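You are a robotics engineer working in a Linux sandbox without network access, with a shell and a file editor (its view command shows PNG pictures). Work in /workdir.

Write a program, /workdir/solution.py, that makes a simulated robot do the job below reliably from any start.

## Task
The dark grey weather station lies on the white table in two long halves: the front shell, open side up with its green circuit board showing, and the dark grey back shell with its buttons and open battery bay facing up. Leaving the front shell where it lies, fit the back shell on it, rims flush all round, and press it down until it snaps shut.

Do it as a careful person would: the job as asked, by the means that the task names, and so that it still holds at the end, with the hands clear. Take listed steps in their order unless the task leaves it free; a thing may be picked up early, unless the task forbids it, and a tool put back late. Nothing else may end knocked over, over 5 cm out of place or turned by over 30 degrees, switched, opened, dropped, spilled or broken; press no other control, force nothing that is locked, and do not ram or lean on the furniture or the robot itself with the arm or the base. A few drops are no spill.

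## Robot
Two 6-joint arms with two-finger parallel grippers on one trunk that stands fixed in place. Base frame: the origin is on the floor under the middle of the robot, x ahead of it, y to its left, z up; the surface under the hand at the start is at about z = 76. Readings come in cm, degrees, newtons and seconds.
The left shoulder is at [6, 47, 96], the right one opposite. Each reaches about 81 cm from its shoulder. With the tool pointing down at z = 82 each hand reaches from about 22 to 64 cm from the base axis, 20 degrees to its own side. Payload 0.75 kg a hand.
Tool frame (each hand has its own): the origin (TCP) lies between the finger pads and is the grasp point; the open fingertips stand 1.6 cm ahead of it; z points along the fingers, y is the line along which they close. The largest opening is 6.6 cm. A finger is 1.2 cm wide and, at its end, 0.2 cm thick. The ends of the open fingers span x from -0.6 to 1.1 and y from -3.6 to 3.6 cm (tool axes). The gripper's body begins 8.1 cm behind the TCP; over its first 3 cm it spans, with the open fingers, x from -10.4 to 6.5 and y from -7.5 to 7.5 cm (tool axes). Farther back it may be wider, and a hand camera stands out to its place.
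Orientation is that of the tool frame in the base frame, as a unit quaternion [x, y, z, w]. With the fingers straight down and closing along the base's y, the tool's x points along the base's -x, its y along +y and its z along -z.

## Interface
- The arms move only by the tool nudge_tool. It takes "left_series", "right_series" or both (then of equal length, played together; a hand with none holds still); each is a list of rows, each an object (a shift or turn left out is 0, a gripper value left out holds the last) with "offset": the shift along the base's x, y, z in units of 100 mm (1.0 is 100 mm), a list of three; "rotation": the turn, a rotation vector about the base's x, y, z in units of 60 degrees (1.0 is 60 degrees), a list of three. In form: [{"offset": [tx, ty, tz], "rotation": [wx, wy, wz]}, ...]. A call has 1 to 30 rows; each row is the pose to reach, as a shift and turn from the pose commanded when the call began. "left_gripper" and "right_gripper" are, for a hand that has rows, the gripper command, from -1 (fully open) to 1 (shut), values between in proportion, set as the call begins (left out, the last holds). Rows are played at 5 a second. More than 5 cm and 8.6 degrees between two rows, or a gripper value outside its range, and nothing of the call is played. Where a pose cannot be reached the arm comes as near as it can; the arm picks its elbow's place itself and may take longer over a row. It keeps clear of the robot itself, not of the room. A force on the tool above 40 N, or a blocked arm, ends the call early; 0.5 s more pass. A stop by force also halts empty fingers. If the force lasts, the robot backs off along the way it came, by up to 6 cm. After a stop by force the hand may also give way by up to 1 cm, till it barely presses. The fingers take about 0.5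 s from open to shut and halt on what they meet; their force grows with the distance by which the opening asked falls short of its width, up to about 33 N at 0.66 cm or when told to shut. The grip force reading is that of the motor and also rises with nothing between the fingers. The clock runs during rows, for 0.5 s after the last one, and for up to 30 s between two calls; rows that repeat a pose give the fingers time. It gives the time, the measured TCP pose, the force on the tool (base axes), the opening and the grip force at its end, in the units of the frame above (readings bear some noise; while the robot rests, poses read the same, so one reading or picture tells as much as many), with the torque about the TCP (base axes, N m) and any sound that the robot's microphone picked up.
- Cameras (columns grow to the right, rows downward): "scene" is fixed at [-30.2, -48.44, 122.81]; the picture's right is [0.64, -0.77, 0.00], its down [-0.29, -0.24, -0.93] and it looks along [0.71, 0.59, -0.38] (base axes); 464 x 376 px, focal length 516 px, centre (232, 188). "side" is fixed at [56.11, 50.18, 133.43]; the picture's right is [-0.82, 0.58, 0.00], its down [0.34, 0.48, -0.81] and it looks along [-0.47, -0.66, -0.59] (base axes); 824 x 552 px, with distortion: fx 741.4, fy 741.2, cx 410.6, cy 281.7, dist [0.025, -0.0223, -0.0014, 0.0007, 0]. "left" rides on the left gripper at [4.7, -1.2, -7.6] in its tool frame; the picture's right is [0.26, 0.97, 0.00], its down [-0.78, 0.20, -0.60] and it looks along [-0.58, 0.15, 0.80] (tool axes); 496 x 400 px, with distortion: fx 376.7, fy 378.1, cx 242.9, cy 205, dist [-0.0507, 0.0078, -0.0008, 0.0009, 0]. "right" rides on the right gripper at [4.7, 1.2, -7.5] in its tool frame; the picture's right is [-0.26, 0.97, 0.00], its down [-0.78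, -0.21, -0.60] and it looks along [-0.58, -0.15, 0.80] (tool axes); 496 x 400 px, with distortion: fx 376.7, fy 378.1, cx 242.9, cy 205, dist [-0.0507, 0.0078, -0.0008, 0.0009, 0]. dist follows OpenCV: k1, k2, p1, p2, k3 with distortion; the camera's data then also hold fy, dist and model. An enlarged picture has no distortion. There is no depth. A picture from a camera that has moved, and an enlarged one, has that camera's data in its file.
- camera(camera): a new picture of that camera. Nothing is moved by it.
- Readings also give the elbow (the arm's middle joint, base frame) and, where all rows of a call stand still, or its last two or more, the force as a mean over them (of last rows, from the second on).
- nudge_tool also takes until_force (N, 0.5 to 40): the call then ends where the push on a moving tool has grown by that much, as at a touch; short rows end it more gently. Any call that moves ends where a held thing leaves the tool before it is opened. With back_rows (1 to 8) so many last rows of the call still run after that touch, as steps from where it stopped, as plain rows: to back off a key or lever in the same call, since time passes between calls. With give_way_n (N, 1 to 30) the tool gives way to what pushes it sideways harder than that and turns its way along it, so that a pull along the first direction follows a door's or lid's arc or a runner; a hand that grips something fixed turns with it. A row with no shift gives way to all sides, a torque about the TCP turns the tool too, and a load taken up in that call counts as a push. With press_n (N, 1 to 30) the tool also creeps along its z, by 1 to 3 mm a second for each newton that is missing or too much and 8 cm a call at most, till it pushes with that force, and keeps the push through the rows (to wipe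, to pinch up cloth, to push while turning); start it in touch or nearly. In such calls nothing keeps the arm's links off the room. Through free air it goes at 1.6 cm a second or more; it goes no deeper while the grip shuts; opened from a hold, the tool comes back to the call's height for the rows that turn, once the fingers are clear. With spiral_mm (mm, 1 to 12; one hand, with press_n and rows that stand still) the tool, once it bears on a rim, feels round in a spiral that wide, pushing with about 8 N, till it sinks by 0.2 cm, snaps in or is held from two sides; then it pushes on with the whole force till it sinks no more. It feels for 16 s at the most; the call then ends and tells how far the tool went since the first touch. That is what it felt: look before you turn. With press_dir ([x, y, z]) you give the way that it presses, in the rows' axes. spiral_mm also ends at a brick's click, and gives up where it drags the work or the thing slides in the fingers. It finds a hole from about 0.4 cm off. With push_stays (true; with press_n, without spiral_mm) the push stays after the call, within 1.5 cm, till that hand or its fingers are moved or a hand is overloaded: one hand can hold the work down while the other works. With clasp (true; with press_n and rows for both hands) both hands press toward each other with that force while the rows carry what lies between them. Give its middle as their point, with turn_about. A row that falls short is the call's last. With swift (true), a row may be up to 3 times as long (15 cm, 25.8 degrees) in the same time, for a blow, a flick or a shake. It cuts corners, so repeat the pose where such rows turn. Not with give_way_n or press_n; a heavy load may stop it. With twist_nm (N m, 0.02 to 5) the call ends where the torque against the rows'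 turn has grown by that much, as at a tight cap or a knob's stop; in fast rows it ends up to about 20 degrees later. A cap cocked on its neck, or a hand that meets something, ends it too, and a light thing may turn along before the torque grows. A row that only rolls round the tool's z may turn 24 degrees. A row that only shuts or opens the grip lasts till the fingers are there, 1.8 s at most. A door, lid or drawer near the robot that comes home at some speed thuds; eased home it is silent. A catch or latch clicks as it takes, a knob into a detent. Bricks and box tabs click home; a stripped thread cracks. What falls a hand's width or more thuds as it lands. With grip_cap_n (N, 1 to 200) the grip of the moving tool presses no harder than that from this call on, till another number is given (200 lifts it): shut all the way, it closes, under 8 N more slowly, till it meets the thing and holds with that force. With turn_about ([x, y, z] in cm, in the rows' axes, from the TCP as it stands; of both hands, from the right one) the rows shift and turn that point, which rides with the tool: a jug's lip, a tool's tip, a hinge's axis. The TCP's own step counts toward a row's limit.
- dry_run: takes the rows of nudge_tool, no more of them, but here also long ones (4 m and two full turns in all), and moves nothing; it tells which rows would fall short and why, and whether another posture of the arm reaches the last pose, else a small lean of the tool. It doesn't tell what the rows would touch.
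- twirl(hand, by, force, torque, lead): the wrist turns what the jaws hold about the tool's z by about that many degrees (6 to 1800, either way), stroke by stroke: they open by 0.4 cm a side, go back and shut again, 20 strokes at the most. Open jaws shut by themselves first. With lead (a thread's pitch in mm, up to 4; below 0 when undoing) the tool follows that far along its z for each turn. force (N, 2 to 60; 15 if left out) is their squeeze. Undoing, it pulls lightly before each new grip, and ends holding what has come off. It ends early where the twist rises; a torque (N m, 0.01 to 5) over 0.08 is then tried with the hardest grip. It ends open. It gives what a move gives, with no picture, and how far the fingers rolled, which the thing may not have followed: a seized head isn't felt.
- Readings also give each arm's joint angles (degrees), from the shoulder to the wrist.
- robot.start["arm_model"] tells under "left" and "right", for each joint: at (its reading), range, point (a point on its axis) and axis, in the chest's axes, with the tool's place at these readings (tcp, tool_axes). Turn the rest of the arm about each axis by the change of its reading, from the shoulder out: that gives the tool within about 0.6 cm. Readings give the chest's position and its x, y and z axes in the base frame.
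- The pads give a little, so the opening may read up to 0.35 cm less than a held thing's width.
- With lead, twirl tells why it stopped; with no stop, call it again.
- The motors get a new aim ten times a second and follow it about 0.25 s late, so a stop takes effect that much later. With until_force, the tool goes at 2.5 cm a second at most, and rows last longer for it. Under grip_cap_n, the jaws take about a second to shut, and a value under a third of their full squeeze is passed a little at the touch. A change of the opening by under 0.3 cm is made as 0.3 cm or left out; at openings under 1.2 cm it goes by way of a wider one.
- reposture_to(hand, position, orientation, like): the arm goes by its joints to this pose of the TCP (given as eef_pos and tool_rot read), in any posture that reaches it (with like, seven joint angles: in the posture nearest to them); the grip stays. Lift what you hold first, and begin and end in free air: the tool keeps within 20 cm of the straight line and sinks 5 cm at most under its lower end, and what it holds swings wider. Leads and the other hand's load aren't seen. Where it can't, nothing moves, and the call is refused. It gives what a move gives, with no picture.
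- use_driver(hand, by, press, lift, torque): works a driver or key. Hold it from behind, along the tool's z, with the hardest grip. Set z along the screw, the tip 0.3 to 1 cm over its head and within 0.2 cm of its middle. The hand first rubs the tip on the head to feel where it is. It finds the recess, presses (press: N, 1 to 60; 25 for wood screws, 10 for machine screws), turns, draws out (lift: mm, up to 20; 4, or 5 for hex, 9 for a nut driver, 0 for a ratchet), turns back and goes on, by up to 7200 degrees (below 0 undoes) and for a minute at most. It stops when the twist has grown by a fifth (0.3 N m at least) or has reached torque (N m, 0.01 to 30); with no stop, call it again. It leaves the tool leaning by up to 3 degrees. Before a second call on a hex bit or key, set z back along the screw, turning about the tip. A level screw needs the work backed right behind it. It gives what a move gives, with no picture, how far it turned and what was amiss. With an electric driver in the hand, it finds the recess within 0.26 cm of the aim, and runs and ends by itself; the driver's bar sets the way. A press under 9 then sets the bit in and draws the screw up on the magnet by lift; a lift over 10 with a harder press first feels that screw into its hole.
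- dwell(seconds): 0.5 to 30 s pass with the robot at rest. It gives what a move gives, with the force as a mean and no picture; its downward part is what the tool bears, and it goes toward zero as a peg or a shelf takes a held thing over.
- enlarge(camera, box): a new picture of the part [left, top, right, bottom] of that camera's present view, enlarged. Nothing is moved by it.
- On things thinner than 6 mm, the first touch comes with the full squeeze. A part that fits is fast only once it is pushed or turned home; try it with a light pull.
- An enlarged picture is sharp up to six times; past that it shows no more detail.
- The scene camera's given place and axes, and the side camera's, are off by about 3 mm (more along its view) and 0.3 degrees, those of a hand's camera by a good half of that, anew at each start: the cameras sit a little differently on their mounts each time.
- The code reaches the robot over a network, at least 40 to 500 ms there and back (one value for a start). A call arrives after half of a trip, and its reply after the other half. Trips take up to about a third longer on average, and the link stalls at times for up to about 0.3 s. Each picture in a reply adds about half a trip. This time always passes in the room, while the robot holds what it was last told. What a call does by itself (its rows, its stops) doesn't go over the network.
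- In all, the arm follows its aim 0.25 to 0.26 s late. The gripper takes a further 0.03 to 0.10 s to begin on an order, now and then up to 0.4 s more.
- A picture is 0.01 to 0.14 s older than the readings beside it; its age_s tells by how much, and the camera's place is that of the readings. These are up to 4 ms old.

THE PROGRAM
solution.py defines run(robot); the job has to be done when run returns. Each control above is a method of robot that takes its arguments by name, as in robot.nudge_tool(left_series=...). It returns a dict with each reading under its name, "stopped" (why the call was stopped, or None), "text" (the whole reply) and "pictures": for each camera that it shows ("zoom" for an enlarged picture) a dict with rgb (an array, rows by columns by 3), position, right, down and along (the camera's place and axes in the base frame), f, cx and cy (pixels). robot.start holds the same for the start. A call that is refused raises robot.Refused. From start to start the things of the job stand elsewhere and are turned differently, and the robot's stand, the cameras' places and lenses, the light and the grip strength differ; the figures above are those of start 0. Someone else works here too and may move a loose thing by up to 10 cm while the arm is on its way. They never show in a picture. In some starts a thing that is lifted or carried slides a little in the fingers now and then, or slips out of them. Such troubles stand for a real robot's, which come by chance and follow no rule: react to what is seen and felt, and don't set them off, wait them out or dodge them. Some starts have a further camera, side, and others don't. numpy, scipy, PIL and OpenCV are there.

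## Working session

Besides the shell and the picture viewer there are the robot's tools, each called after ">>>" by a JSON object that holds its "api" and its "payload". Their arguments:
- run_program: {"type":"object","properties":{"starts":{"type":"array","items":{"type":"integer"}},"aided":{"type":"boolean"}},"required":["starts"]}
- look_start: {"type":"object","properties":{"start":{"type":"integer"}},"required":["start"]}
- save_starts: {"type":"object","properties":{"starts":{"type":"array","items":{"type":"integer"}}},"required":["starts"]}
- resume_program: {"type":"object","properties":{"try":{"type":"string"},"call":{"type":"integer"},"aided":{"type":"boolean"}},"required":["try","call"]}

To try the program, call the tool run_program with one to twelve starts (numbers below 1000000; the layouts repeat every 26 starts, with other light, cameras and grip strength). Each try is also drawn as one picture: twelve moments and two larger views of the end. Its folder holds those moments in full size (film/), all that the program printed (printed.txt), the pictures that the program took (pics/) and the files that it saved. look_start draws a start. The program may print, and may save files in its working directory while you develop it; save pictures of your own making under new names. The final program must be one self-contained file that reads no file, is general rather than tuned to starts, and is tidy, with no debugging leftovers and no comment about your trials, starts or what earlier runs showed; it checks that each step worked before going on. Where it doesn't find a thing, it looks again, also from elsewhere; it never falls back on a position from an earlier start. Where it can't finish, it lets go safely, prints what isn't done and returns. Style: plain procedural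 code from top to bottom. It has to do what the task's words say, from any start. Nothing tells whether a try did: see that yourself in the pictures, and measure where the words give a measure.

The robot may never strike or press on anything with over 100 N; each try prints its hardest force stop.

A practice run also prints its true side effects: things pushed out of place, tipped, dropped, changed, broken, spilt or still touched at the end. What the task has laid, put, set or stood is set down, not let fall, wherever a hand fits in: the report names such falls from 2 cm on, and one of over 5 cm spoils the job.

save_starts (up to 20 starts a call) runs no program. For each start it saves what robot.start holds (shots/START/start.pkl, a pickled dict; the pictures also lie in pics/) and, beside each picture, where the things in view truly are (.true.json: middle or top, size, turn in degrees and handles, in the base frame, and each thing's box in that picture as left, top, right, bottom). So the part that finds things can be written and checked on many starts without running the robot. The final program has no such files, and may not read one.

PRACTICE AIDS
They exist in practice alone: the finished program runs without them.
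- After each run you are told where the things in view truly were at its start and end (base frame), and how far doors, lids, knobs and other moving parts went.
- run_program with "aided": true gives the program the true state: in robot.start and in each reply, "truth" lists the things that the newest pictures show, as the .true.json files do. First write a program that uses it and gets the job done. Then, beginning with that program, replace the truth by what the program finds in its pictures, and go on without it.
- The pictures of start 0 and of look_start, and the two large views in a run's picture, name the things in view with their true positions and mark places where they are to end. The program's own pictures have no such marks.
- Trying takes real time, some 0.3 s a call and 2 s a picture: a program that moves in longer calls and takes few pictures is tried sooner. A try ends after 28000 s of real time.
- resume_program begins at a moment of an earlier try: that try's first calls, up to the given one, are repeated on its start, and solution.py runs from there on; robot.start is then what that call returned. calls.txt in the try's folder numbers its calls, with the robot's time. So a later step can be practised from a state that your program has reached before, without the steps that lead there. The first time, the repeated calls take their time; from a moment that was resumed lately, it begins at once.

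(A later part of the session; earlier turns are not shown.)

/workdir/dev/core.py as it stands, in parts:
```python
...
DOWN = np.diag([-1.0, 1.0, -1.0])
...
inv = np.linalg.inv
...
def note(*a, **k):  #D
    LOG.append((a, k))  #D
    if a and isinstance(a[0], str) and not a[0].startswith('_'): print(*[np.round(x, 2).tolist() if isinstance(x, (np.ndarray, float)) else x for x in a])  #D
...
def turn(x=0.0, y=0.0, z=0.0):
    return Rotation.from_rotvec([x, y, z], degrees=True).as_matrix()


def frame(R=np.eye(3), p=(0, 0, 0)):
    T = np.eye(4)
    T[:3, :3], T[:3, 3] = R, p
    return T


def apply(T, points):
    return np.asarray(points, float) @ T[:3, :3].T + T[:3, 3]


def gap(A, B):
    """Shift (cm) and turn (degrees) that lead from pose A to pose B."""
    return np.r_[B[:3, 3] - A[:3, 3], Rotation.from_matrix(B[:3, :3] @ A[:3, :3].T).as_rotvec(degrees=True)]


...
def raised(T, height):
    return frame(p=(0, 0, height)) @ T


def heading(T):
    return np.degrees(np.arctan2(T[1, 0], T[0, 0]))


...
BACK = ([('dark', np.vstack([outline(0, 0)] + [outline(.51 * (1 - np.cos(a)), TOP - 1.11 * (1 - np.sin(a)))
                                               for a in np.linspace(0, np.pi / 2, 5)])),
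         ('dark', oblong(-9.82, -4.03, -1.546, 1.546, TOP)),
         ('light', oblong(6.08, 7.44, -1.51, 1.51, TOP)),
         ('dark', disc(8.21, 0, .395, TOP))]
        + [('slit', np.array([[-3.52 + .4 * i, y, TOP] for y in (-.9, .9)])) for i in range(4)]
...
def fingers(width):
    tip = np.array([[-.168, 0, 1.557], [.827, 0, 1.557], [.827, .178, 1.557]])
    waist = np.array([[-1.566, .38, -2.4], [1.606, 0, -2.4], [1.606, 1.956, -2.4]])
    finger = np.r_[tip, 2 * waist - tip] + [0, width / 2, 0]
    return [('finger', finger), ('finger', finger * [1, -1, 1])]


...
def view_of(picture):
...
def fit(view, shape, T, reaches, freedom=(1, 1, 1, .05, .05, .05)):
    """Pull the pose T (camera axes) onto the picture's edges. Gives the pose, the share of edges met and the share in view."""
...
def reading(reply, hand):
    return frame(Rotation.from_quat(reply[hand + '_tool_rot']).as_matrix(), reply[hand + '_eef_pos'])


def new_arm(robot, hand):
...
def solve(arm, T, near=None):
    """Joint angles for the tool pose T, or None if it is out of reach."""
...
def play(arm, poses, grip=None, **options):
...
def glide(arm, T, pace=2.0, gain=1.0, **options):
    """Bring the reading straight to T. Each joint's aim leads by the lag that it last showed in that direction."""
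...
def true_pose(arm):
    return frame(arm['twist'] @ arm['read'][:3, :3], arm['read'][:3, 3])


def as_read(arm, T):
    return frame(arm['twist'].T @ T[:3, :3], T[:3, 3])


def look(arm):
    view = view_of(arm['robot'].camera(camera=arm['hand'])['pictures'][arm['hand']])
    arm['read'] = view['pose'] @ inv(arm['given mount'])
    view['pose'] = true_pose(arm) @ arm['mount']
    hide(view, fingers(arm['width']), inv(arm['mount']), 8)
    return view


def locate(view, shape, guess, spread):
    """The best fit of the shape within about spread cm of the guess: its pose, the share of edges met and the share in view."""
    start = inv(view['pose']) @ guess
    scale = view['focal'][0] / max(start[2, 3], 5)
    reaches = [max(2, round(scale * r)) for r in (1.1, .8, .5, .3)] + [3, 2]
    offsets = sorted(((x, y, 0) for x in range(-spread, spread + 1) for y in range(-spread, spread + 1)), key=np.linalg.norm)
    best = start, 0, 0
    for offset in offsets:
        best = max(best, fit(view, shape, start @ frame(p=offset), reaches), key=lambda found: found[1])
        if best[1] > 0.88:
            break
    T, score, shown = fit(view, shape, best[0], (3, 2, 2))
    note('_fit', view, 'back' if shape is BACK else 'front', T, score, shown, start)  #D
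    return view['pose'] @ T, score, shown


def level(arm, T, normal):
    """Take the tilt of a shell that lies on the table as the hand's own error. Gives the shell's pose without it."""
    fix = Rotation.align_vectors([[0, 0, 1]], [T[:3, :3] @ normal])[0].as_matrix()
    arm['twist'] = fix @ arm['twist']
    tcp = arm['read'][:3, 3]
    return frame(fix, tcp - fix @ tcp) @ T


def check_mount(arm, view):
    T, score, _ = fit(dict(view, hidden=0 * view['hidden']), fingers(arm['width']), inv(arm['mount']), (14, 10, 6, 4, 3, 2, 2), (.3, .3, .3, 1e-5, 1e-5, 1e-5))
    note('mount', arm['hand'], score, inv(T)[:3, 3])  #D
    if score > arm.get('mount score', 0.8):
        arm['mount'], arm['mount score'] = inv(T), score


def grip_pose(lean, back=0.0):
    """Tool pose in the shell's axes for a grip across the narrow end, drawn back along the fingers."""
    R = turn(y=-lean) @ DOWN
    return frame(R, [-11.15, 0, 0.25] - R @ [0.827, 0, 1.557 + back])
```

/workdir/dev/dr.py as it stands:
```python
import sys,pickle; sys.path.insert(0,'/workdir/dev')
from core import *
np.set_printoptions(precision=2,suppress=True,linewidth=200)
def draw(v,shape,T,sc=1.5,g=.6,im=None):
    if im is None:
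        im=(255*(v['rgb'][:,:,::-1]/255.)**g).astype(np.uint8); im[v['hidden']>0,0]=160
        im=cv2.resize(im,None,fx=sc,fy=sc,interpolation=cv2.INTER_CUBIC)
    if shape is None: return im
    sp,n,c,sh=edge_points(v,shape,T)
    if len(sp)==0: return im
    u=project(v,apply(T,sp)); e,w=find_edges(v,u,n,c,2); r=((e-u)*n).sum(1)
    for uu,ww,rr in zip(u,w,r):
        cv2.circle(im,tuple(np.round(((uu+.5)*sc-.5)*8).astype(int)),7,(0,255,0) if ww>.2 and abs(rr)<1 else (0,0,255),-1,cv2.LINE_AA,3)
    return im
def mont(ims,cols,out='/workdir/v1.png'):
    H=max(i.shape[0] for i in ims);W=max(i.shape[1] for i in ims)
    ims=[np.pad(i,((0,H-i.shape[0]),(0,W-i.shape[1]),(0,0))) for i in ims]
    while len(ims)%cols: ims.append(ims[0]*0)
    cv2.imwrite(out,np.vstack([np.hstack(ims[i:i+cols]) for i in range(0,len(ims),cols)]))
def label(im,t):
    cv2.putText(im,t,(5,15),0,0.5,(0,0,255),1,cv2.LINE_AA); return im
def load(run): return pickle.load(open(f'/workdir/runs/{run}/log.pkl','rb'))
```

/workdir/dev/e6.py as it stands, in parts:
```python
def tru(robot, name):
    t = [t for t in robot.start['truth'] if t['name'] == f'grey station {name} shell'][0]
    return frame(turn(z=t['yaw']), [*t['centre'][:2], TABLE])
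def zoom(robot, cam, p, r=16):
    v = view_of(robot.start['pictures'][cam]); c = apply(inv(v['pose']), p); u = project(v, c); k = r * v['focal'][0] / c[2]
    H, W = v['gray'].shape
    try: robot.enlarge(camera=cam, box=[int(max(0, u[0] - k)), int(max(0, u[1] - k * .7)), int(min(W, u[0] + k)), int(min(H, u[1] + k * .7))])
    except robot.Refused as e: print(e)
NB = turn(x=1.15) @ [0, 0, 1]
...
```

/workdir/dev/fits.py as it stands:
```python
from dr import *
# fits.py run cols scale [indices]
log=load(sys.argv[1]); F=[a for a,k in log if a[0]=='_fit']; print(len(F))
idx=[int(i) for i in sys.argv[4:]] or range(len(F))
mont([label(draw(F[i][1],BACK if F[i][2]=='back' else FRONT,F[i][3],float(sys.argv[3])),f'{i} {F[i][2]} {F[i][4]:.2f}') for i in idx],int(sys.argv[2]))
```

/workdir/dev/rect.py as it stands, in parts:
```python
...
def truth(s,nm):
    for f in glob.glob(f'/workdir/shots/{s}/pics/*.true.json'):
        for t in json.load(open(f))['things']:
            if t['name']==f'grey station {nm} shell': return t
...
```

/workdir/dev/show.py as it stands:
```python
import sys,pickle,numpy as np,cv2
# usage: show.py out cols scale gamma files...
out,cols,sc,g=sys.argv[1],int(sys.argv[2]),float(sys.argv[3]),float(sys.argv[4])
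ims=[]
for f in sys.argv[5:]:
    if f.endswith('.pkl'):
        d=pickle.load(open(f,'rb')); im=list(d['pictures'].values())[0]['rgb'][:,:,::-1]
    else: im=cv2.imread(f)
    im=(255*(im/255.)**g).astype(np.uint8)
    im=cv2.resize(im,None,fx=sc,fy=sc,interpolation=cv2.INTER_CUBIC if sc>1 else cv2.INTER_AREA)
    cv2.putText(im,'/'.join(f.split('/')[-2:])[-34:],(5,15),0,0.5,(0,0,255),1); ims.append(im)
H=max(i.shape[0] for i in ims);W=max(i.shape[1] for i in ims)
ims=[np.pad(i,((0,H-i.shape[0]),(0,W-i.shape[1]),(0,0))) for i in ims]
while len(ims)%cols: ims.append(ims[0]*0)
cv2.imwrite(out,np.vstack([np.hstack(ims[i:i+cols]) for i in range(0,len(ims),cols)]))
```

View /workdir/v1.png

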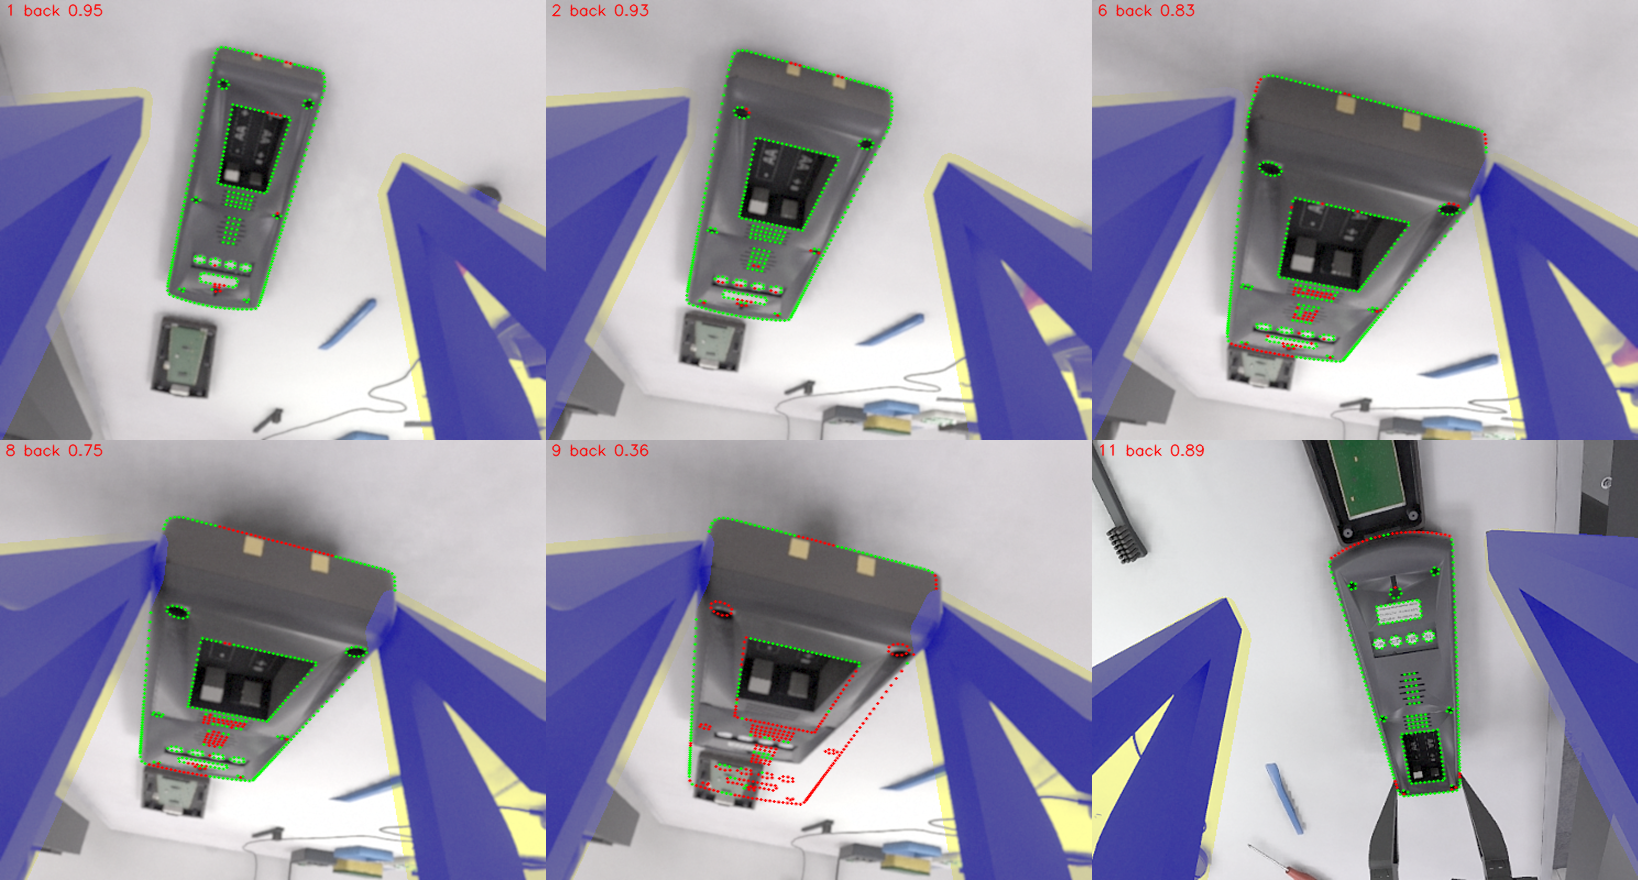

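```bash
cd /workdir/dev; cat > t10.py <<'EOF'
from dr import *
from rect import truth
def elbow(arm,T):
    q=solve(arm,T); return '  -' if q is None else f'{q[2]:3.0f}'
def G_end(lean,flip): 
    R=turn(x=lean)@turn(z=90*flip)@DOWN; return frame(R,np.array([-10.8,-.3,.4])-R@[0,0,1.55])
def G_wall(lean,side=1,flip=0):
    R=turn(y=-lean)@turn(z=180*flip)@DOWN; return frame(R,np.array([-5,2.4*side,.5])-R@[0,0,1.55])
for s in range(26):
    class R: start=pickle.load(open(f'/workdir/shots/{s}/start.pkl','rb'))
    L=new_arm(R,'left'); Rr=new_arm(R,'right')
    f,b=[frame(turn(z=t['yaw']),[*t['centre'][:2],76]) for t in (truth(s,'front'),truth(s,'back'))]; F=raised(f,2)
    print(f'{s:2d} F',f[:2,3],f'{heading(f):.0f}','B',b[:2,3],'| Lend',*[elbow(L,F@G_end(l,-1)) for l in (0,20,40)],'| Lwall',*[elbow(L,F@G_wall(l)) for l in (20,30,45)],'| Rwall',*[elbow(Rr,F@G_wall(l,1,1)) for l in (0,-20)],'| R at B',*[elbow(Rr,b@G_wall(l,1,1)) for l in (-30,-45)])
EOF
python t10.py; cd ..; python dev/show.py v1.png 2 1 0.6 runs/010_start4/pics/02[0178]_zoom.png
```

```text
 0 F [ 33.2 -14.9] -92 B [35. 15.] | Lend   -   -   - | Lwall  44  60  74 | Rwall  87 104 | R at B   -   -
 1 F [ 40.4 -14. ] -99 B [40. 20.] | Lend   -   -   - | Lwall   -   -  47 | Rwall  68  88 | R at B   -   -
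 2 F [ 35.7 -19.2] -89 B [35. 15.] | Lend   -  30  46 | Lwall   -  32  57 | Rwall  92 106 | R at B   -   -
 3 F [ 36.7 -15.4] -91 B [35. 15.] | Lend   -   -   - | Lwall   -  49  65 | Rwall  82  98 | R at B   -   -
 4 F [ 33.5 -14.3] -89 B [35. 15.] | Lend  49  64  71 | Lwall  49  64  78 | Rwall  86 101 | R at B   -   -
 5 F [ 34.6 -16.5] -98 B [35. 15.] | Lend   -   -   - | Lwall   -  41  59 | Rwall  88 105 | R at B   -   -
 6 F [ 36.6 -14.9] -91 B [35. 15.] | Lend   -   -   - | Lwall  30  51  67 | Rwall  80  97 | R at B   -   -
 7 F [ 36.7 -16.2] -82 B [35. 15.] | Lend  26  46  53 | Lwall  32  54  71 | Rwall  84  97 | R at B   -   -
 8 F [ 33.8 -16.5] -92 B [35. 15.] | Lend   -   -   - | Lwall  31  52  68 | Rwall  90 105 | R at B   -   -
 9 F [ 35.6 -12.8] -90 B [35. 20.] | Lend  50  66  75 | Lwall  49  63  77 | Rwall  77  95 | R at B   -   -
10 F [ 35.8 -16.9] -94 B [35. 15.] | Lend   -   -   - | Lwall   -  40  59 | Rwall  87 102 | R at B   -   -
11 F [ 41.1 -19. ] -100 B [40. 10.] | Lend   -   -   - | Lwall   -   -   - | Rwall  79  95 | R at B   -   -
12 F [ 34.8 -13.2] -89 B [35. 20.] | Lend  51  66  74 | Lwall  51  65  78 | Rwall  80  97 | R at B   -   -
13 F [ 36.6 -13.1] -86 B [35. 15.] | Lend  47  62  70 | Lwall  48  63  77 | Rwall  76  92 | R at B   -   -
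14 F [ 43.  -10.9] -91 B [45. 25.] | Lend   -   -   - | Lwall   -  45  62 | Rwall  50  73 | R at B   -   -
15 F [ 36.9 -14.8] -80 B [35. 15.] | Lend  39  52  58 | Lwall  43  60  76 | Rwall  81  94 | R at B   -   -
16 F [ 39.6 -16.4] -98 B [40. 15.] | Lend   -   -   - | Lwall   -   -  42 | Rwall  77  94 | R at B   -   -
17 F [ 36.7 -14.6] -94 B [35. 15.] | Lend   -   -   - | Lwall  27  49  65 | Rwall  79  97 | R at B   -   -
18 F [ 33.2 -13.3] -94 B [35. 15.] | Lend   -   -   - | Lwall  51  64  77 | Rwall  83 101 | R at B   -   -
19 F [ 35.4 -15.5] -85 B [35. 15.] | Lend  37  54  61 | Lwall  40  58  74 | Rwall  85  99 | R at B   -   -
20 F [ 36.7 -14.2] -84 B [35. 15.] | Lend  41  57  64 | Lwall  44  60  75 | Rwall  79  94 | R at B   -   -
21 F [ 37.  -18.3] -99 B [35. 10.] | Lend   -   -   - | Lwall   -   -  41 | Rwall  87 103 | R at B   -  53
22 F [ 35.4 -14.7] -84 B [35. 20.] | Lend  43  57  64 | Lwall  45  62  77 | Rwall  83  98 | R at B   -   -
23 F [ 33.7 -14.8] -92 B [35. 15.] | Lend   -   -   - | Lwall  43  59  73 | Rwall  86 103 | R at B   -   -
24 F [ 41.9 -11.4] -83 B [40. 20.] | Lend  39  58  67 | Lwall  39  57  72 | Rwall  57  76 | R at B   -   -
25 F [ 38.1 -15.1] -89 B [40. 20.] | Lend   -  51  63 | Lwall   -  47  65 | Rwall  78  94 | R at B   -   -
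```

View /workdir/v1.png

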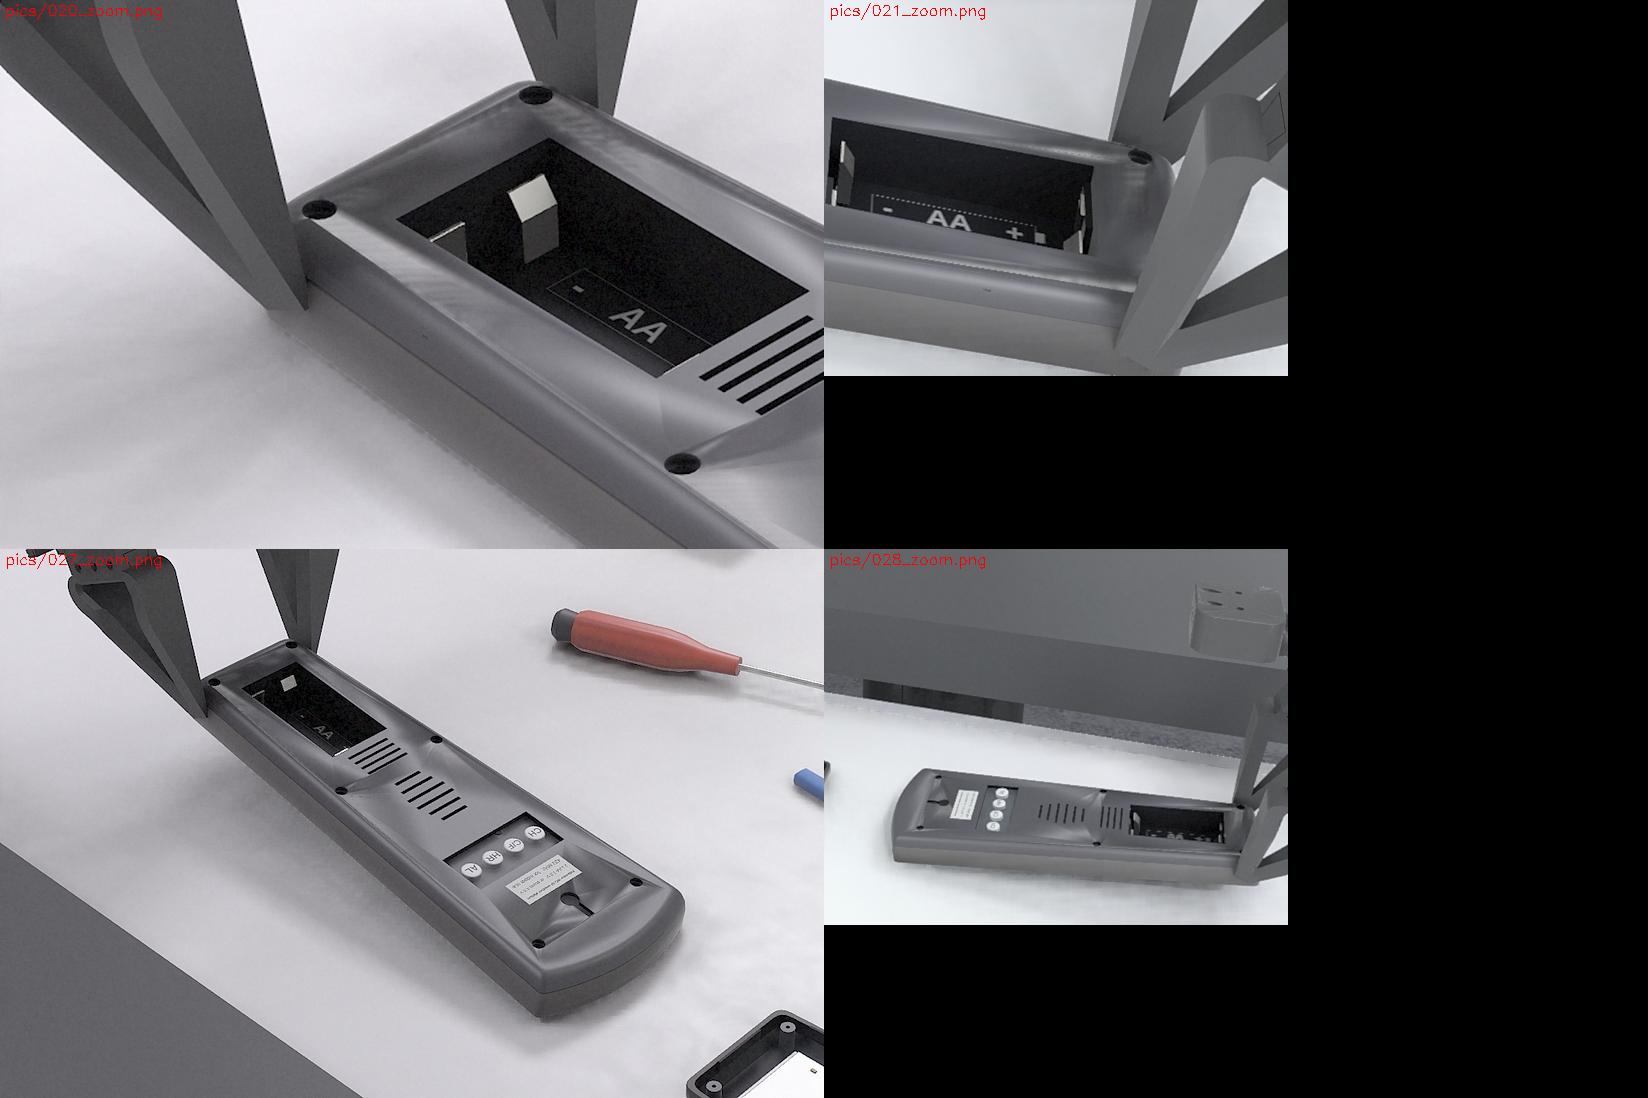

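```bash
cd /workdir/dev; python - <<'EOF'
s=open('core.py').read()
a=s.index('def locate'); b=s.index('def level')
s=s[:a]+'''def around(T, spread):
    offsets = [(x, y, 0) for x in range(-spread, spread + 1) for y in range(-spread, spread + 1)]
    return [T @ frame(p=offset) for offset in sorted(offsets, key=np.linalg.norm)]


def locate(view, shape, guesses):
    """The best fit of the shape from these guesses: its pose, the share of its edges met and the share in view."""
    best = np.eye(4), -1, 0
    for guess in guesses:
        start = inv(view['pose']) @ guess
        scale = view['focal'][0] / max(start[2, 3], 5)
        reaches = [max(2, round(scale * r)) for r in (1.1, .8, .5, .3)] + [3, 2]
        best = max(best, fit(view, shape, start, reaches), key=lambda found: found[1])
        if best[1] > 0.88:
            break
    T, score, shown = fit(view, shape, best[0], (3, 2, 2))
    note('_fit', view, 'back' if shape is BACK else 'front', T, score, shown, guesses)  #D
    return view['pose'] @ T, score, shown


'''+s[b:]
a=s.index('def grip_pose')
s=s[:a]+'''def grip_pose(lean, x, y, z, back=0.0):
    """Tool pose in the shell's axes with the fingertips' lower corner at x, y, z, drawn back along the fingers."""
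    R = turn(y=-lean) @ DOWN
    return frame(R, [x, y, z] - R @ [0.827, 0, 1.557 + back])
'''
s=s.replace("    note('mount', arm['hand']","    note('_mount', arm['hand']")
open('core.py','w').write(s)
s=open('e6.py').read(); open('ecommon.py','w').write(s[:s.index('def job')])
EOF
cat > e7.py <<'EOF'
def job(robot):
    L = new_arm(robot, 'left')
    check_mount(L, view_of(robot.start['pictures']['left']))
    back = tru(robot, 'back')
    def goto(G, spread, tol=None, pace=1):
        nonlocal back
        for i in range(5):
            glide(L, as_read(L, back @ G), pace=pace)
            v = look(L)
            if L['width'] > 6.4: check_mount(L, v)
            back, sc, sh = locate(v, BACK, around(back, spread)); back = level(L, back, NB)
            e = gap(G, inv(back) @ true_pose(L))
            if tol is None or (np.abs(e[:3]) < tol).all(): break
        note('  at', i, sc, e)
    goto(grip_pose(10, -14, 0, 0, 11), 3, pace=2.5)
    for name, g, w in (('wall30', (30, -6.2, 2.42, .35), 3.2), ('wall10', (10, -5.9, 2.42, .35), 3.2), ('wall-45', (45, -6.8, -2.36, .35), 3.2), ('end5', (5, -10.8, 0, .05), 6.6), ('end30', (30, -10.8, 0, .05), 6.6)):
        print(name); G = grip_pose(*g)
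        glide(L, as_read(L, back @ raised(G, 4)), grip=1 - w / 3.3)
        goto(raised(G, 2.2), 1, [.3, .15, .4]); goto(G, 1, [.3, .25, .1])
        play(L, [L['aim']] * 5, grip=1)
        T, sc, sh = locate(look(L), BACK, around(back, 1)); note('shut', L['width'], sc, gap(G, inv(T) @ true_pose(L)))
        H = L['read']
        for h in (1.5, 1.5, 0):
            hold = inv(true_pose(L)) @ T
            if h: glide(L, raised(L['read'], h), pace=.5)
            else: robot.dwell(seconds=10)
            v = look(L)
            T, sc, sh = locate(v, BACK, [true_pose(L) @ frame(turn(y=a)) @ hold for a in (0, 2, -2, 4, -4)]); note('held', L['width'], sc, gap(G, inv(T) @ true_pose(L)))
        zoom(robot, 'side', apply(T, [-6, 0, 1]), 7)
        glide(L, H, pace=.5); play(L, [L['aim']] * 5, grip=1 - w / 3.3)
        glide(L, raised(L['read'], 4), pace=1)
        back, sc, sh = locate(look(L), BACK, around(back, 1)); back = level(L, back, NB)
EOF
cat core.py ecommon.py e7.py > ../solution.py
```

```text
(no output)
```

>>> {"api": "run_program", "payload": {"starts": [4], "aided": true}}

```text
start 4: the program ran to its end; ended at 223 s after 152 calls; force stops 0; side effects: none; picture: runs/011_start4/film.png
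truly, at the start (base frame, cm): grey station front shell middle [33.5, -14.3, 76.7], turned -89.0 degrees; grey station alarm button middle [33.2, 10.5, 77.8], slid to -0.0 (shut 0.0, open 0.1); grey station hour button middle [34.4, 10.5, 77.8], slid to -0.0 (shut 0.0, open 0.1); grey station unit button middle [35.6, 10.5, 77.8], slid to -0.0 (shut 0.0, open 0.1); grey station back shell middle [35.0, 15.0, 77.0], turned -90.0 degrees; grey station channel button middle [36.8, 10.5, 77.7], slid to -0.0 (shut 0.0, open 0.1); grey station second battery slot spring middle [34.3, 19.4, 77.0], slid to -0.0 (shut 0.0, open 0.2); grey station first battery slot spring middle [35.8, 24.3, 77.0], slid to -0.0 (shut 0.0, open 0.2); grey station talk button middle [33.6, -26.2, 76.8], slid to -0.0 (shut 0.0, open 0.1); cross-head screwdriver middle [53.0, 14.5, 76.9], turned -70.0 degrees; plastic pry tool middle [48.8, 0.9, 76.3], turned -94.0 degrees; circuit brush middle [48.8, -35.3, 76.9], turned 86.0 degrees; stand cord middle [56.6, -40.8, 76.5]; sensor channel switch middle [62.4, 27.4, 78.9], slid to 0.0 (shut 0.0, open 1.6); sensor send button middle [65.2, 24.1, 78.7], slid to -0.0 (shut 0.0, open 0.1); tester button middle [50.4, 43.4, 78.4], slid to -0.0 (shut 0.0, open 0.1)
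truly, at the end (base frame, cm): grey station front shell middle [33.5, -14.3, 76.7], turned -89.0 degrees; grey station first battery slot spring middle [33.8, 24.6, 77.0], slid to -0.0 (shut 0.0, open 0.2); grey station second battery slot spring middle [32.2, 19.7, 77.0], slid to -0.0 (shut 0.0, open 0.2); grey station back shell middle [33.0, 15.3, 77.0], turned -90.0 degrees; grey station hour button middle [32.4, 10.8, 77.8], slid to -0.0 (shut 0.0, open 0.1); grey station unit button middle [33.6, 10.8, 77.8], slid to -0.0 (shut 0.0, open 0.1); grey station alarm button middle [31.2, 10.8, 77.8], slid to -0.0 (shut 0.0, open 0.1); grey station channel button middle [34.8, 10.8, 77.7], slid to -0.0 (shut 0.0, open 0.1); cross-head screwdriver middle [53.0, 14.5, 76.9], turned -70.0 degrees; tester button middle [50.4, 43.4, 78.4], slid to -0.0 (shut 0.0, open 0.1); battery tester middle [52.0, 46.5, 77.1], turned -96.0 degrees; grey station talk button middle [33.6, -26.2, 76.8], slid to -0.0 (shut 0.0, open 0.1); plastic pry tool middle [48.8, 0.9, 76.3], turned -94.0 degrees; sensor cover middle [63.0, 32.1, 78.6], turned -82.0 degrees; outdoor sensor middle [63.5, 28.5, 77.3], turned -82.0 degrees; sensor send button middle [65.2, 24.1, 78.7], slid to -0.0 (shut 0.0, open 0.1)
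truly, parts that move: grey station alarm button slides from 0 (shut) to 1 (open) mm: -0 at the start, -0 to -0 on the way, -0 at the end; grey station hour button slides from 0 (shut) to 1 (open) mm: -0 at the start, -0 to -0 on the way, -0 at the end; grey station unit button slides from 0 (shut) to 1 (open) mm: -0 at the start, -0 to -0 on the way, -0 at the end; grey station channel button slides from 0 (shut) to 1 (open) mm: -0 at the start, -0 to -0 on the way, -0 at the end; grey station second battery slot spring slides from 0 (shut) to 2 (open) mm: -0 at the start, -0 to -0 on the way, -0 at the end; grey station first battery slot spring slides from 0 (shut) to 2 (open) mm: -0 at the start, -0 to -0 on the way, -0 at the end; grey station talk button slides from 0 (shut) to 1 (open) mm: -0 at the start, -0 to -0 on the way, -0 at the end; sensor channel switch slides from 0 (shut) to 16 (open) mm: 0 at the start, 0 to 0 on the way, 0 at the end
  at 0 0.94 [-0.04, -0.34, 0.88, 0.01, -3.36, -1.36]
wall30
  at 2 0.95 [-0.01, -0.13, -0.06, 0.23, 0.25, -0.09]
  at 4 0.91 [-0.16, -0.47, -0.05, -0.64, -0.15, -0.33]
shut 1.65 0.99 [-0.22, 0.0, -0.08, -0.53, 0.33, -0.41]
held 1.63 0.97 [-0.23, -0.02, -0.08, -0.12, 0.12, 0.8]
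held 1.63 0.93 [-0.22, -0.03, -0.08, -0.14, 0.07, 0.82]
held 1.63 0.95 [-0.22, -0.03, -0.08, -0.09, 0.0, 0.96]
wall10
  at 4 0.95 [0.1, -0.23, -0.07, -0.13, -0.03, -0.15]
  at 4 0.94 [-0.04, -0.28, -0.05, 0.91, 0.54, 0.0]
shut 1.66 0.98 [-0.13, -0.02, -0.03, 0.94, 0.37, 0.06]
held 1.66 0.98 [-0.05, -0.01, -0.04, 0.79, 0.23, 0.1]
held 1.66 0.96 [0.02, -0.01, -0.03, 0.71, 0.16, 0.12]
held 1.66 0.98 [-0.02, -0.01, -0.04, 0.66, 0.1, 0.31]
wall-45
  at 4 0.64 [0.17, -0.32, 0.09, -0.32, -0.02, -0.15]
  at 4 0.58 [0.05, -0.22, 0.14, 0.08, 0.07, -2.49]
shut 1.6 0.65 [0.09, 0.1, 0.13, -0.13, 0.06, -2.44]
held 1.6 0.76 [-0.01, 0.06, 0.17, -0.48, 0.09, -2.62]
held 1.6 0.85 [-0.02, 0.05, 0.18, -0.54, 0.09, -2.76]
held 1.6 0.87 [-0.03, 0.05, 0.18, -0.66, -0.03, -2.63]
end5
  at 4 0.91 [0.06, -0.03, -0.07, 0.35, 0.06, -1.28]
  at 1 0.91 [0.26, -0.22, 0.03, 0.22, -0.16, -0.51]
shut 5.96 0.85 [0.21, 0.01, 0.03, 0.29, -0.12, -1.48]
held 5.96 0.83 [0.21, 0.01, 0.02, 0.27, -0.12, -1.46]
held 5.96 0.86 [0.22, 0.01, 0.01, 0.27, -0.19, -1.47]
held 5.96 0.87 [0.22, 0.01, 0.02, 0.33, -0.39, -1.46]
end30
  at 3 0.89 [0.07, -0.11, 0.01, -0.23, -0.04, 0.39]
  at 0 0.77 [-0.04, -0.14, 0.05, 0.17, 0.59, -0.08]
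shut 5.89 0.76 [-0.05, 0.0, 0.05, 0.18, 0.58, -0.52]
held 5.89 0.75 [-0.06, 0.0, 0.05, 0.19, 0.63, -0.51]
held 5.89 0.78 [-0.05, 0.01, 0.05, 0.09, 0.51, -0.52]
held 5.89 0.78 [-0.07, 0.01, 0.04, 0.1, -0.18, -0.5]
```

```bash
cd /workdir/dev; python fits.py 011_start4 3 1.1 3 8 10 24 37 40; python - <<'EOF'
from dr import *
log=load('011_start4'); G=[a for a,k in log if a[0]=='_glide']
for a in G[:16]: print('want',a[1],'went',a[2],'lag',a[3],'| err',a[5])
print(G[15][4])
EOF
```

```text
66
want [ -26.82  -10.64   41.32   11.61  -34.92 -123.83] went [ -27.32  -10.7    40.47   12.49  -32.66 -124.59] lag [ 0.4   0.66  1.03 -0.78 -2.46  0.61] | err [ 0.17 -0.02 -0.43  0.39 -1.45  0.13]
want [  3.63  17.93  -3.8   30.49 -16.37 -21.61] went [  3.31  17.95  -3.49  28.76 -16.25 -19.96] lag [ 0.72  0.64  0.03  0.95 -2.58 -1.04] | err [ 0.14 -0.59  0.29 -1.17 -0.6  -0.43]
want [ 0.35  2.67  0.07  4.74 -2.31 -5.32] went [ 0.31  2.52  0.17  4.66 -2.24 -5.42] lag [ 0.75  0.79  0.74  1.03 -2.65 -0.93] | err [ 0.04 -0.04 -0.06 -0.01  0.05  0.15]
want [ 0.17  0.48 -0.6   0.76  1.97 -0.93] went [ 0.25  0.55 -0.36  1.08  2.44 -1.22] lag [ 0.66  0.66 -0.2   0.67 -1.7  -0.68] | err [ 0.35  0.04  0.08  0.14 -0.63  0.29]
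want [-0.47  0.15 -0.43 -0.59 -0.37  0.1 ] went [-0.44  0.38 -0.61 -0.86 -0.57  0.27] lag [ 0.56  0.46  0.06  0.64 -2.51 -0.47] | err [-0.1  -0.02  0.13 -0.22  0.13  0.  ]
want [-0.21  3.58 -0.14  3.99 -1.97 -4.74] went [-0.29  3.22 -0.38  4.19 -2.11 -4.94] lag [ 0.66  0.91  0.24  0.66 -2.46 -0.63] | err [-0.35  0.11 -0.34  0.35  0.69 -0.13]
want [-0.27  0.49 -0.06  0.41  0.54 -0.42] went [-0.2   0.37 -0.21  0.31  0.54 -0.4 ] lag [ 0.56  0.89  0.29  0.84 -1.45 -0.74] | err [-0.1   0.09 -0.13  0.08  0.26  0.13]
want [-0.27  0.31 -0.1  -0.03 -0.08 -0.12] went [-0.12  0.31 -0.32 -0.34 -0.18  0.12] lag [ 0.43  0.84  0.45  1.11 -2.41 -0.96] | err [-0.09  0.1  -0.04 -0.09  0.25  0.16]
want [-0.41  0.29 -0.17  0.11  0.17 -0.19] went [-0.18  0.26 -0.13 -0.31  0.14  0.15] lag [ 0.25  0.86  0.32  1.22 -1.4  -1.21] | err [ 0.14  0.04  0.04 -0.25 -0.04  0.26]
want [-0.39  0.27 -0.45 -0.03  0.08 -0.06] went [-0.79  0.38 -0.13  0.36  0.64 -0.92] lag [ 0.74  0.75  0.01  0.5  -1.97 -0.18] | err [ 0.23 -0.23  0.12  0.2  -0.55  0.29]
want [ 0.   -2.42 -0.01 -2.56  1.57  3.16] went [-0.29 -1.31 -0.34 -2.1   1.44  2.43] lag [ 0.76 -1.63  0.03  0.13 -1.62  0.25] | err [-0.12 -0.12  0.59 -0.1  -0.36 -0.08]
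want [ 0.   -2.37 -0.11 -2.4   1.67  3.02] went [-0.27 -2.09 -0.36 -2.79  2.15  3.22] lag [ 0.72 -1.47  0.4   0.7  -2.15 -0.25] | err [-0.04 -0.14  0.1  -0.15 -0.43  0.07]
want [-0.09  4.26  0.09  4.91 -3.56 -6.21] went [-0.1   4.16  0.28  4.98 -3.62 -6.65] lag [ 0.6   0.61  0.1   0.98 -2.56 -0.53] | err [ 0.07 -0.06  0.   -0.    0.15  0.29]
want [ 0.   -6.3  -0.34 -6.53  4.49  8.16] went [ 0.16 -6.51 -0.24 -7.13  4.68  9.29] lag [ 0.48 -1.08 -0.    1.11 -2.11 -1.04] | err [ 0.17 -0.04 -0.05 -0.35 -0.41 -0.3 ]
want [  9.89   3.18 -10.95 -32.98   7.36  34.79] went [ 10.14   3.46 -10.88 -30.92   6.69  32.9 ] lag [ 0.45  0.47 -0.07 -0.96 -1.43  0.85] | err [ 0.27  0.62  0.14  1.45 -0.38  0.63]
want [-0.22  2.01  0.51 -1.52 -2.14  1.13] went [-0.35  1.58  0.81 -1.18 -2.3   0.52] lag [ 0.58  0.9   0.41 -1.29 -2.11  1.46] | err [ 0.   -0.03 -0.2   0.39  0.18  0.22]
[[ 0.53 -1.16 -0.13 -1.16 -2.18  0.04]
 [ 0.48  0.73  0.53  0.03 -1.4   1.22]]
```

View /workdir/v1.png

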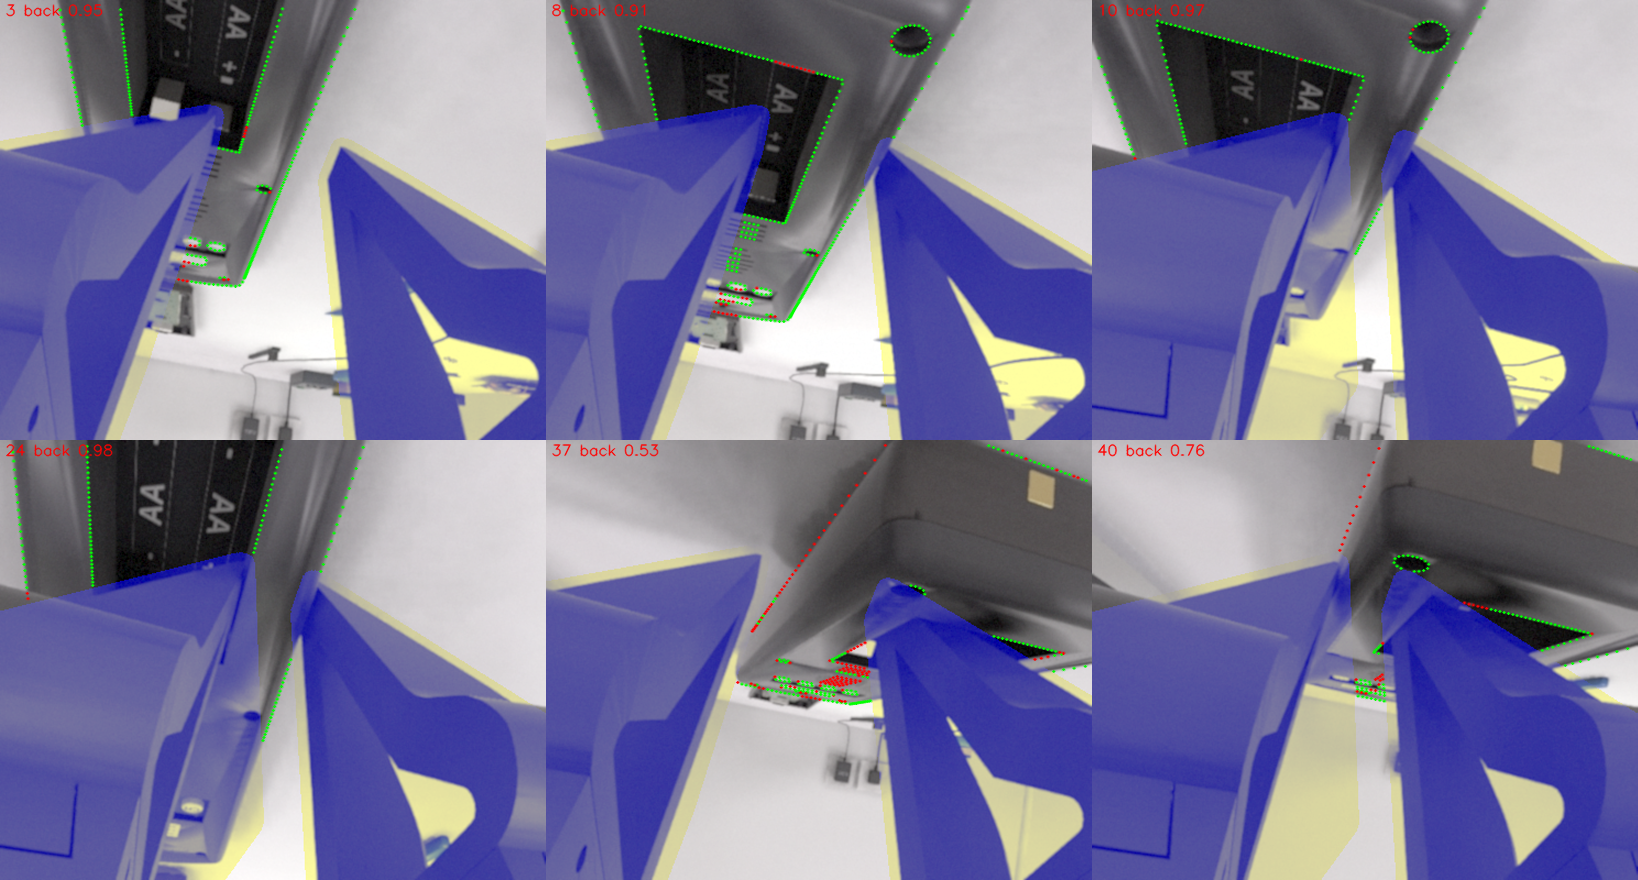

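```bash
cd /workdir/dev; python - <<'EOF'
from dr import *
log=load('011_start4'); n=0
st=pickle.load(open('/workdir/shots/4/start.pkl','rb')); M=inv(reading(st,'left'))@view_of(st['pictures']['left'])['pose']; M[:3,3]=[4.81,-1.39,-7.93]
for a,k in log:
    if a[0]=='_fit':
        W=a[1]['pose']@a[3]; H=inv(a[3])@inv(M)
        if n<36: print(n,f'{a[4]:.2f}','shell',W[:3,3],f'{heading(W):.1f}','tip in shell',apply(H,[.827,0,1.557]),'hand',(a[1]['pose']@inv(M))[:3,3])
        n+=1
EOF
```

```text
0 0.94 shell [34.87 15.65 74.78] -88.9 tip in shell [-15.85  -0.33  11.68] hand [34.6  30.34 88.94]
1 0.90 shell [33.96 14.44 75.87] -90.4 tip in shell [-6.69  2.93  2.51] hand [37.08 21.2  79.92]
2 0.92 shell [34.05 14.64 75.66] -90.4 tip in shell [-5.95  1.85  2.55] hand [36.05 20.63 79.95]
3 0.95 shell [34.02 14.57 75.69] -90.4 tip in shell [-6.21  2.3   2.49] hand [36.45 20.83 79.88]
4 0.89 shell [34.   14.56 75.75] -90.5 tip in shell [-6.12  2.58  0.6 ] hand [36.66 20.72 78.03]
5 0.92 shell [33.98 14.58 75.71] -90.5 tip in shell [-6.03  2.29  0.53] hand [36.37 20.65 77.97]
6 0.90 shell [33.98 14.58 75.73] -90.5 tip in shell [-6.03  2.26  0.46] hand [36.33 20.65 77.9 ]
7 0.90 shell [33.97 14.58 75.72] -90.5 tip in shell [-6.11  2.05  0.36] hand [36.13 20.73 77.81]
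8 0.91 shell [33.99 14.6  75.71] -90.5 tip in shell [-6.36  1.93  0.3 ] hand [36.04 21.   77.74]
9 0.99 shell [33.51 14.55 75.78] -90.1 tip in shell [-6.43  2.41  0.27] hand [36.   21.03 77.71]
10 0.97 shell [33.23 14.64 76.76] -91.4 tip in shell [-6.43  2.4   0.27] hand [35.87 21.07 78.69]
11 0.93 shell [33.01 14.71 78.21] -91.4 tip in shell [-6.42  2.39  0.27] hand [35.67 21.12 80.14]
12 0.95 shell [33.02 14.65 78.43] -91.7 tip in shell [-6.42  2.39  0.27] hand [35.7  21.06 80.36]
13 0.96 shell [33.26 14.76 75.58] -91.7 tip in shell [-6.43  1.96  4.43] hand [35.55 21.14 81.78]
14 0.93 shell [34.   14.96 75.68] -90.7 tip in shell [-5.62  1.59  2.58] hand [35.64 20.01 80.  ]
15 0.95 shell [33.89 14.87 75.78] -90.7 tip in shell [-5.76  2.15  2.54] hand [36.19 20.07 79.94]
16 0.95 shell [33.88 14.87 75.77] -90.7 tip in shell [-5.68  2.25  2.54] hand [36.28 19.99 79.94]
17 0.93 shell [33.88 14.88 75.77] -90.7 tip in shell [-5.84  2.06  2.51] hand [36.1  20.15 79.91]
18 0.95 shell [33.88 14.86 75.77] -90.7 tip in shell [-5.79  2.19  2.48] hand [36.21 20.09 79.88]
19 0.95 shell [33.8  14.83 75.81] -90.8 tip in shell [-5.53  2.12  0.71] hand [36.03 19.81 78.15]
20 0.94 shell [33.83 14.85 75.81] -90.8 tip in shell [-6.    2.23  0.45] hand [36.17 20.26 77.9 ]
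21 0.92 shell [33.8  14.82 75.78] -90.8 tip in shell [-5.82  2.03  0.25] hand [35.96 20.07 77.67]
22 0.93 shell [33.99 14.87 75.73] -91.6 tip in shell [-5.86  2.06  0.23] hand [36.24 20.13 77.63]
23 0.94 shell [34.07 14.99 75.86] -91.9 tip in shell [-5.96  2.17  0.31] hand [36.47 20.32 77.74]
24 0.98 shell [33.87 14.89 75.86] -92.1 tip in shell [-6.04  2.43  0.32] hand [36.51 20.28 77.81]
25 0.98 shell [33.87 15.08 77.23] -91.6 tip in shell [-5.96  2.43  0.31] hand [36.46 20.41 79.19]
26 0.96 shell [33.64 15.36 78.54] -91.3 tip in shell [-5.88  2.43  0.32] hand [36.23 20.61 80.53]
27 0.98 shell [33.89 15.16 78.89] -91.5 tip in shell [-5.92  2.43  0.31] hand [36.48 20.45 80.87]
28 0.97 shell [33.64 15.02 75.71] -92.4 tip in shell [-5.92  2.32  4.34] hand [36.28 20.27 81.69]
29 0.78 shell [32.21 14.33 75.99] -94.6 tip in shell [-7.6  -1.61  2.45] hand [31.46 22.59 80.01]
30 0.69 shell [32.38 14.54 75.76] -94.7 tip in shell [-6.95 -2.98  2.43] hand [30.14 22.18 79.97]
31 0.67 shell [32.49 14.41 75.79] -94.1 tip in shell [-6.68 -2.58  2.73] hand [30.51 21.79 80.22]
32 0.77 shell [32.37 14.44 75.76] -94.9 tip in shell [-6.54 -2.12  2.68] hand [30.93 21.65 80.16]
33 0.64 shell [32.4  14.51 75.74] -94.7 tip in shell [-6.63 -2.69  2.64] hand [30.4  21.84 80.13]
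34 0.61 shell [32.3  14.62 75.92] -94.6 tip in shell [-6.73 -2.66  0.3 ] hand [30.29 22.05 77.98]
35 0.63 shell [32.32 14.59 75.93] -94.0 tip in shell [-6.86 -2.72  0.31] hand [30.19 22.12 77.95]
```

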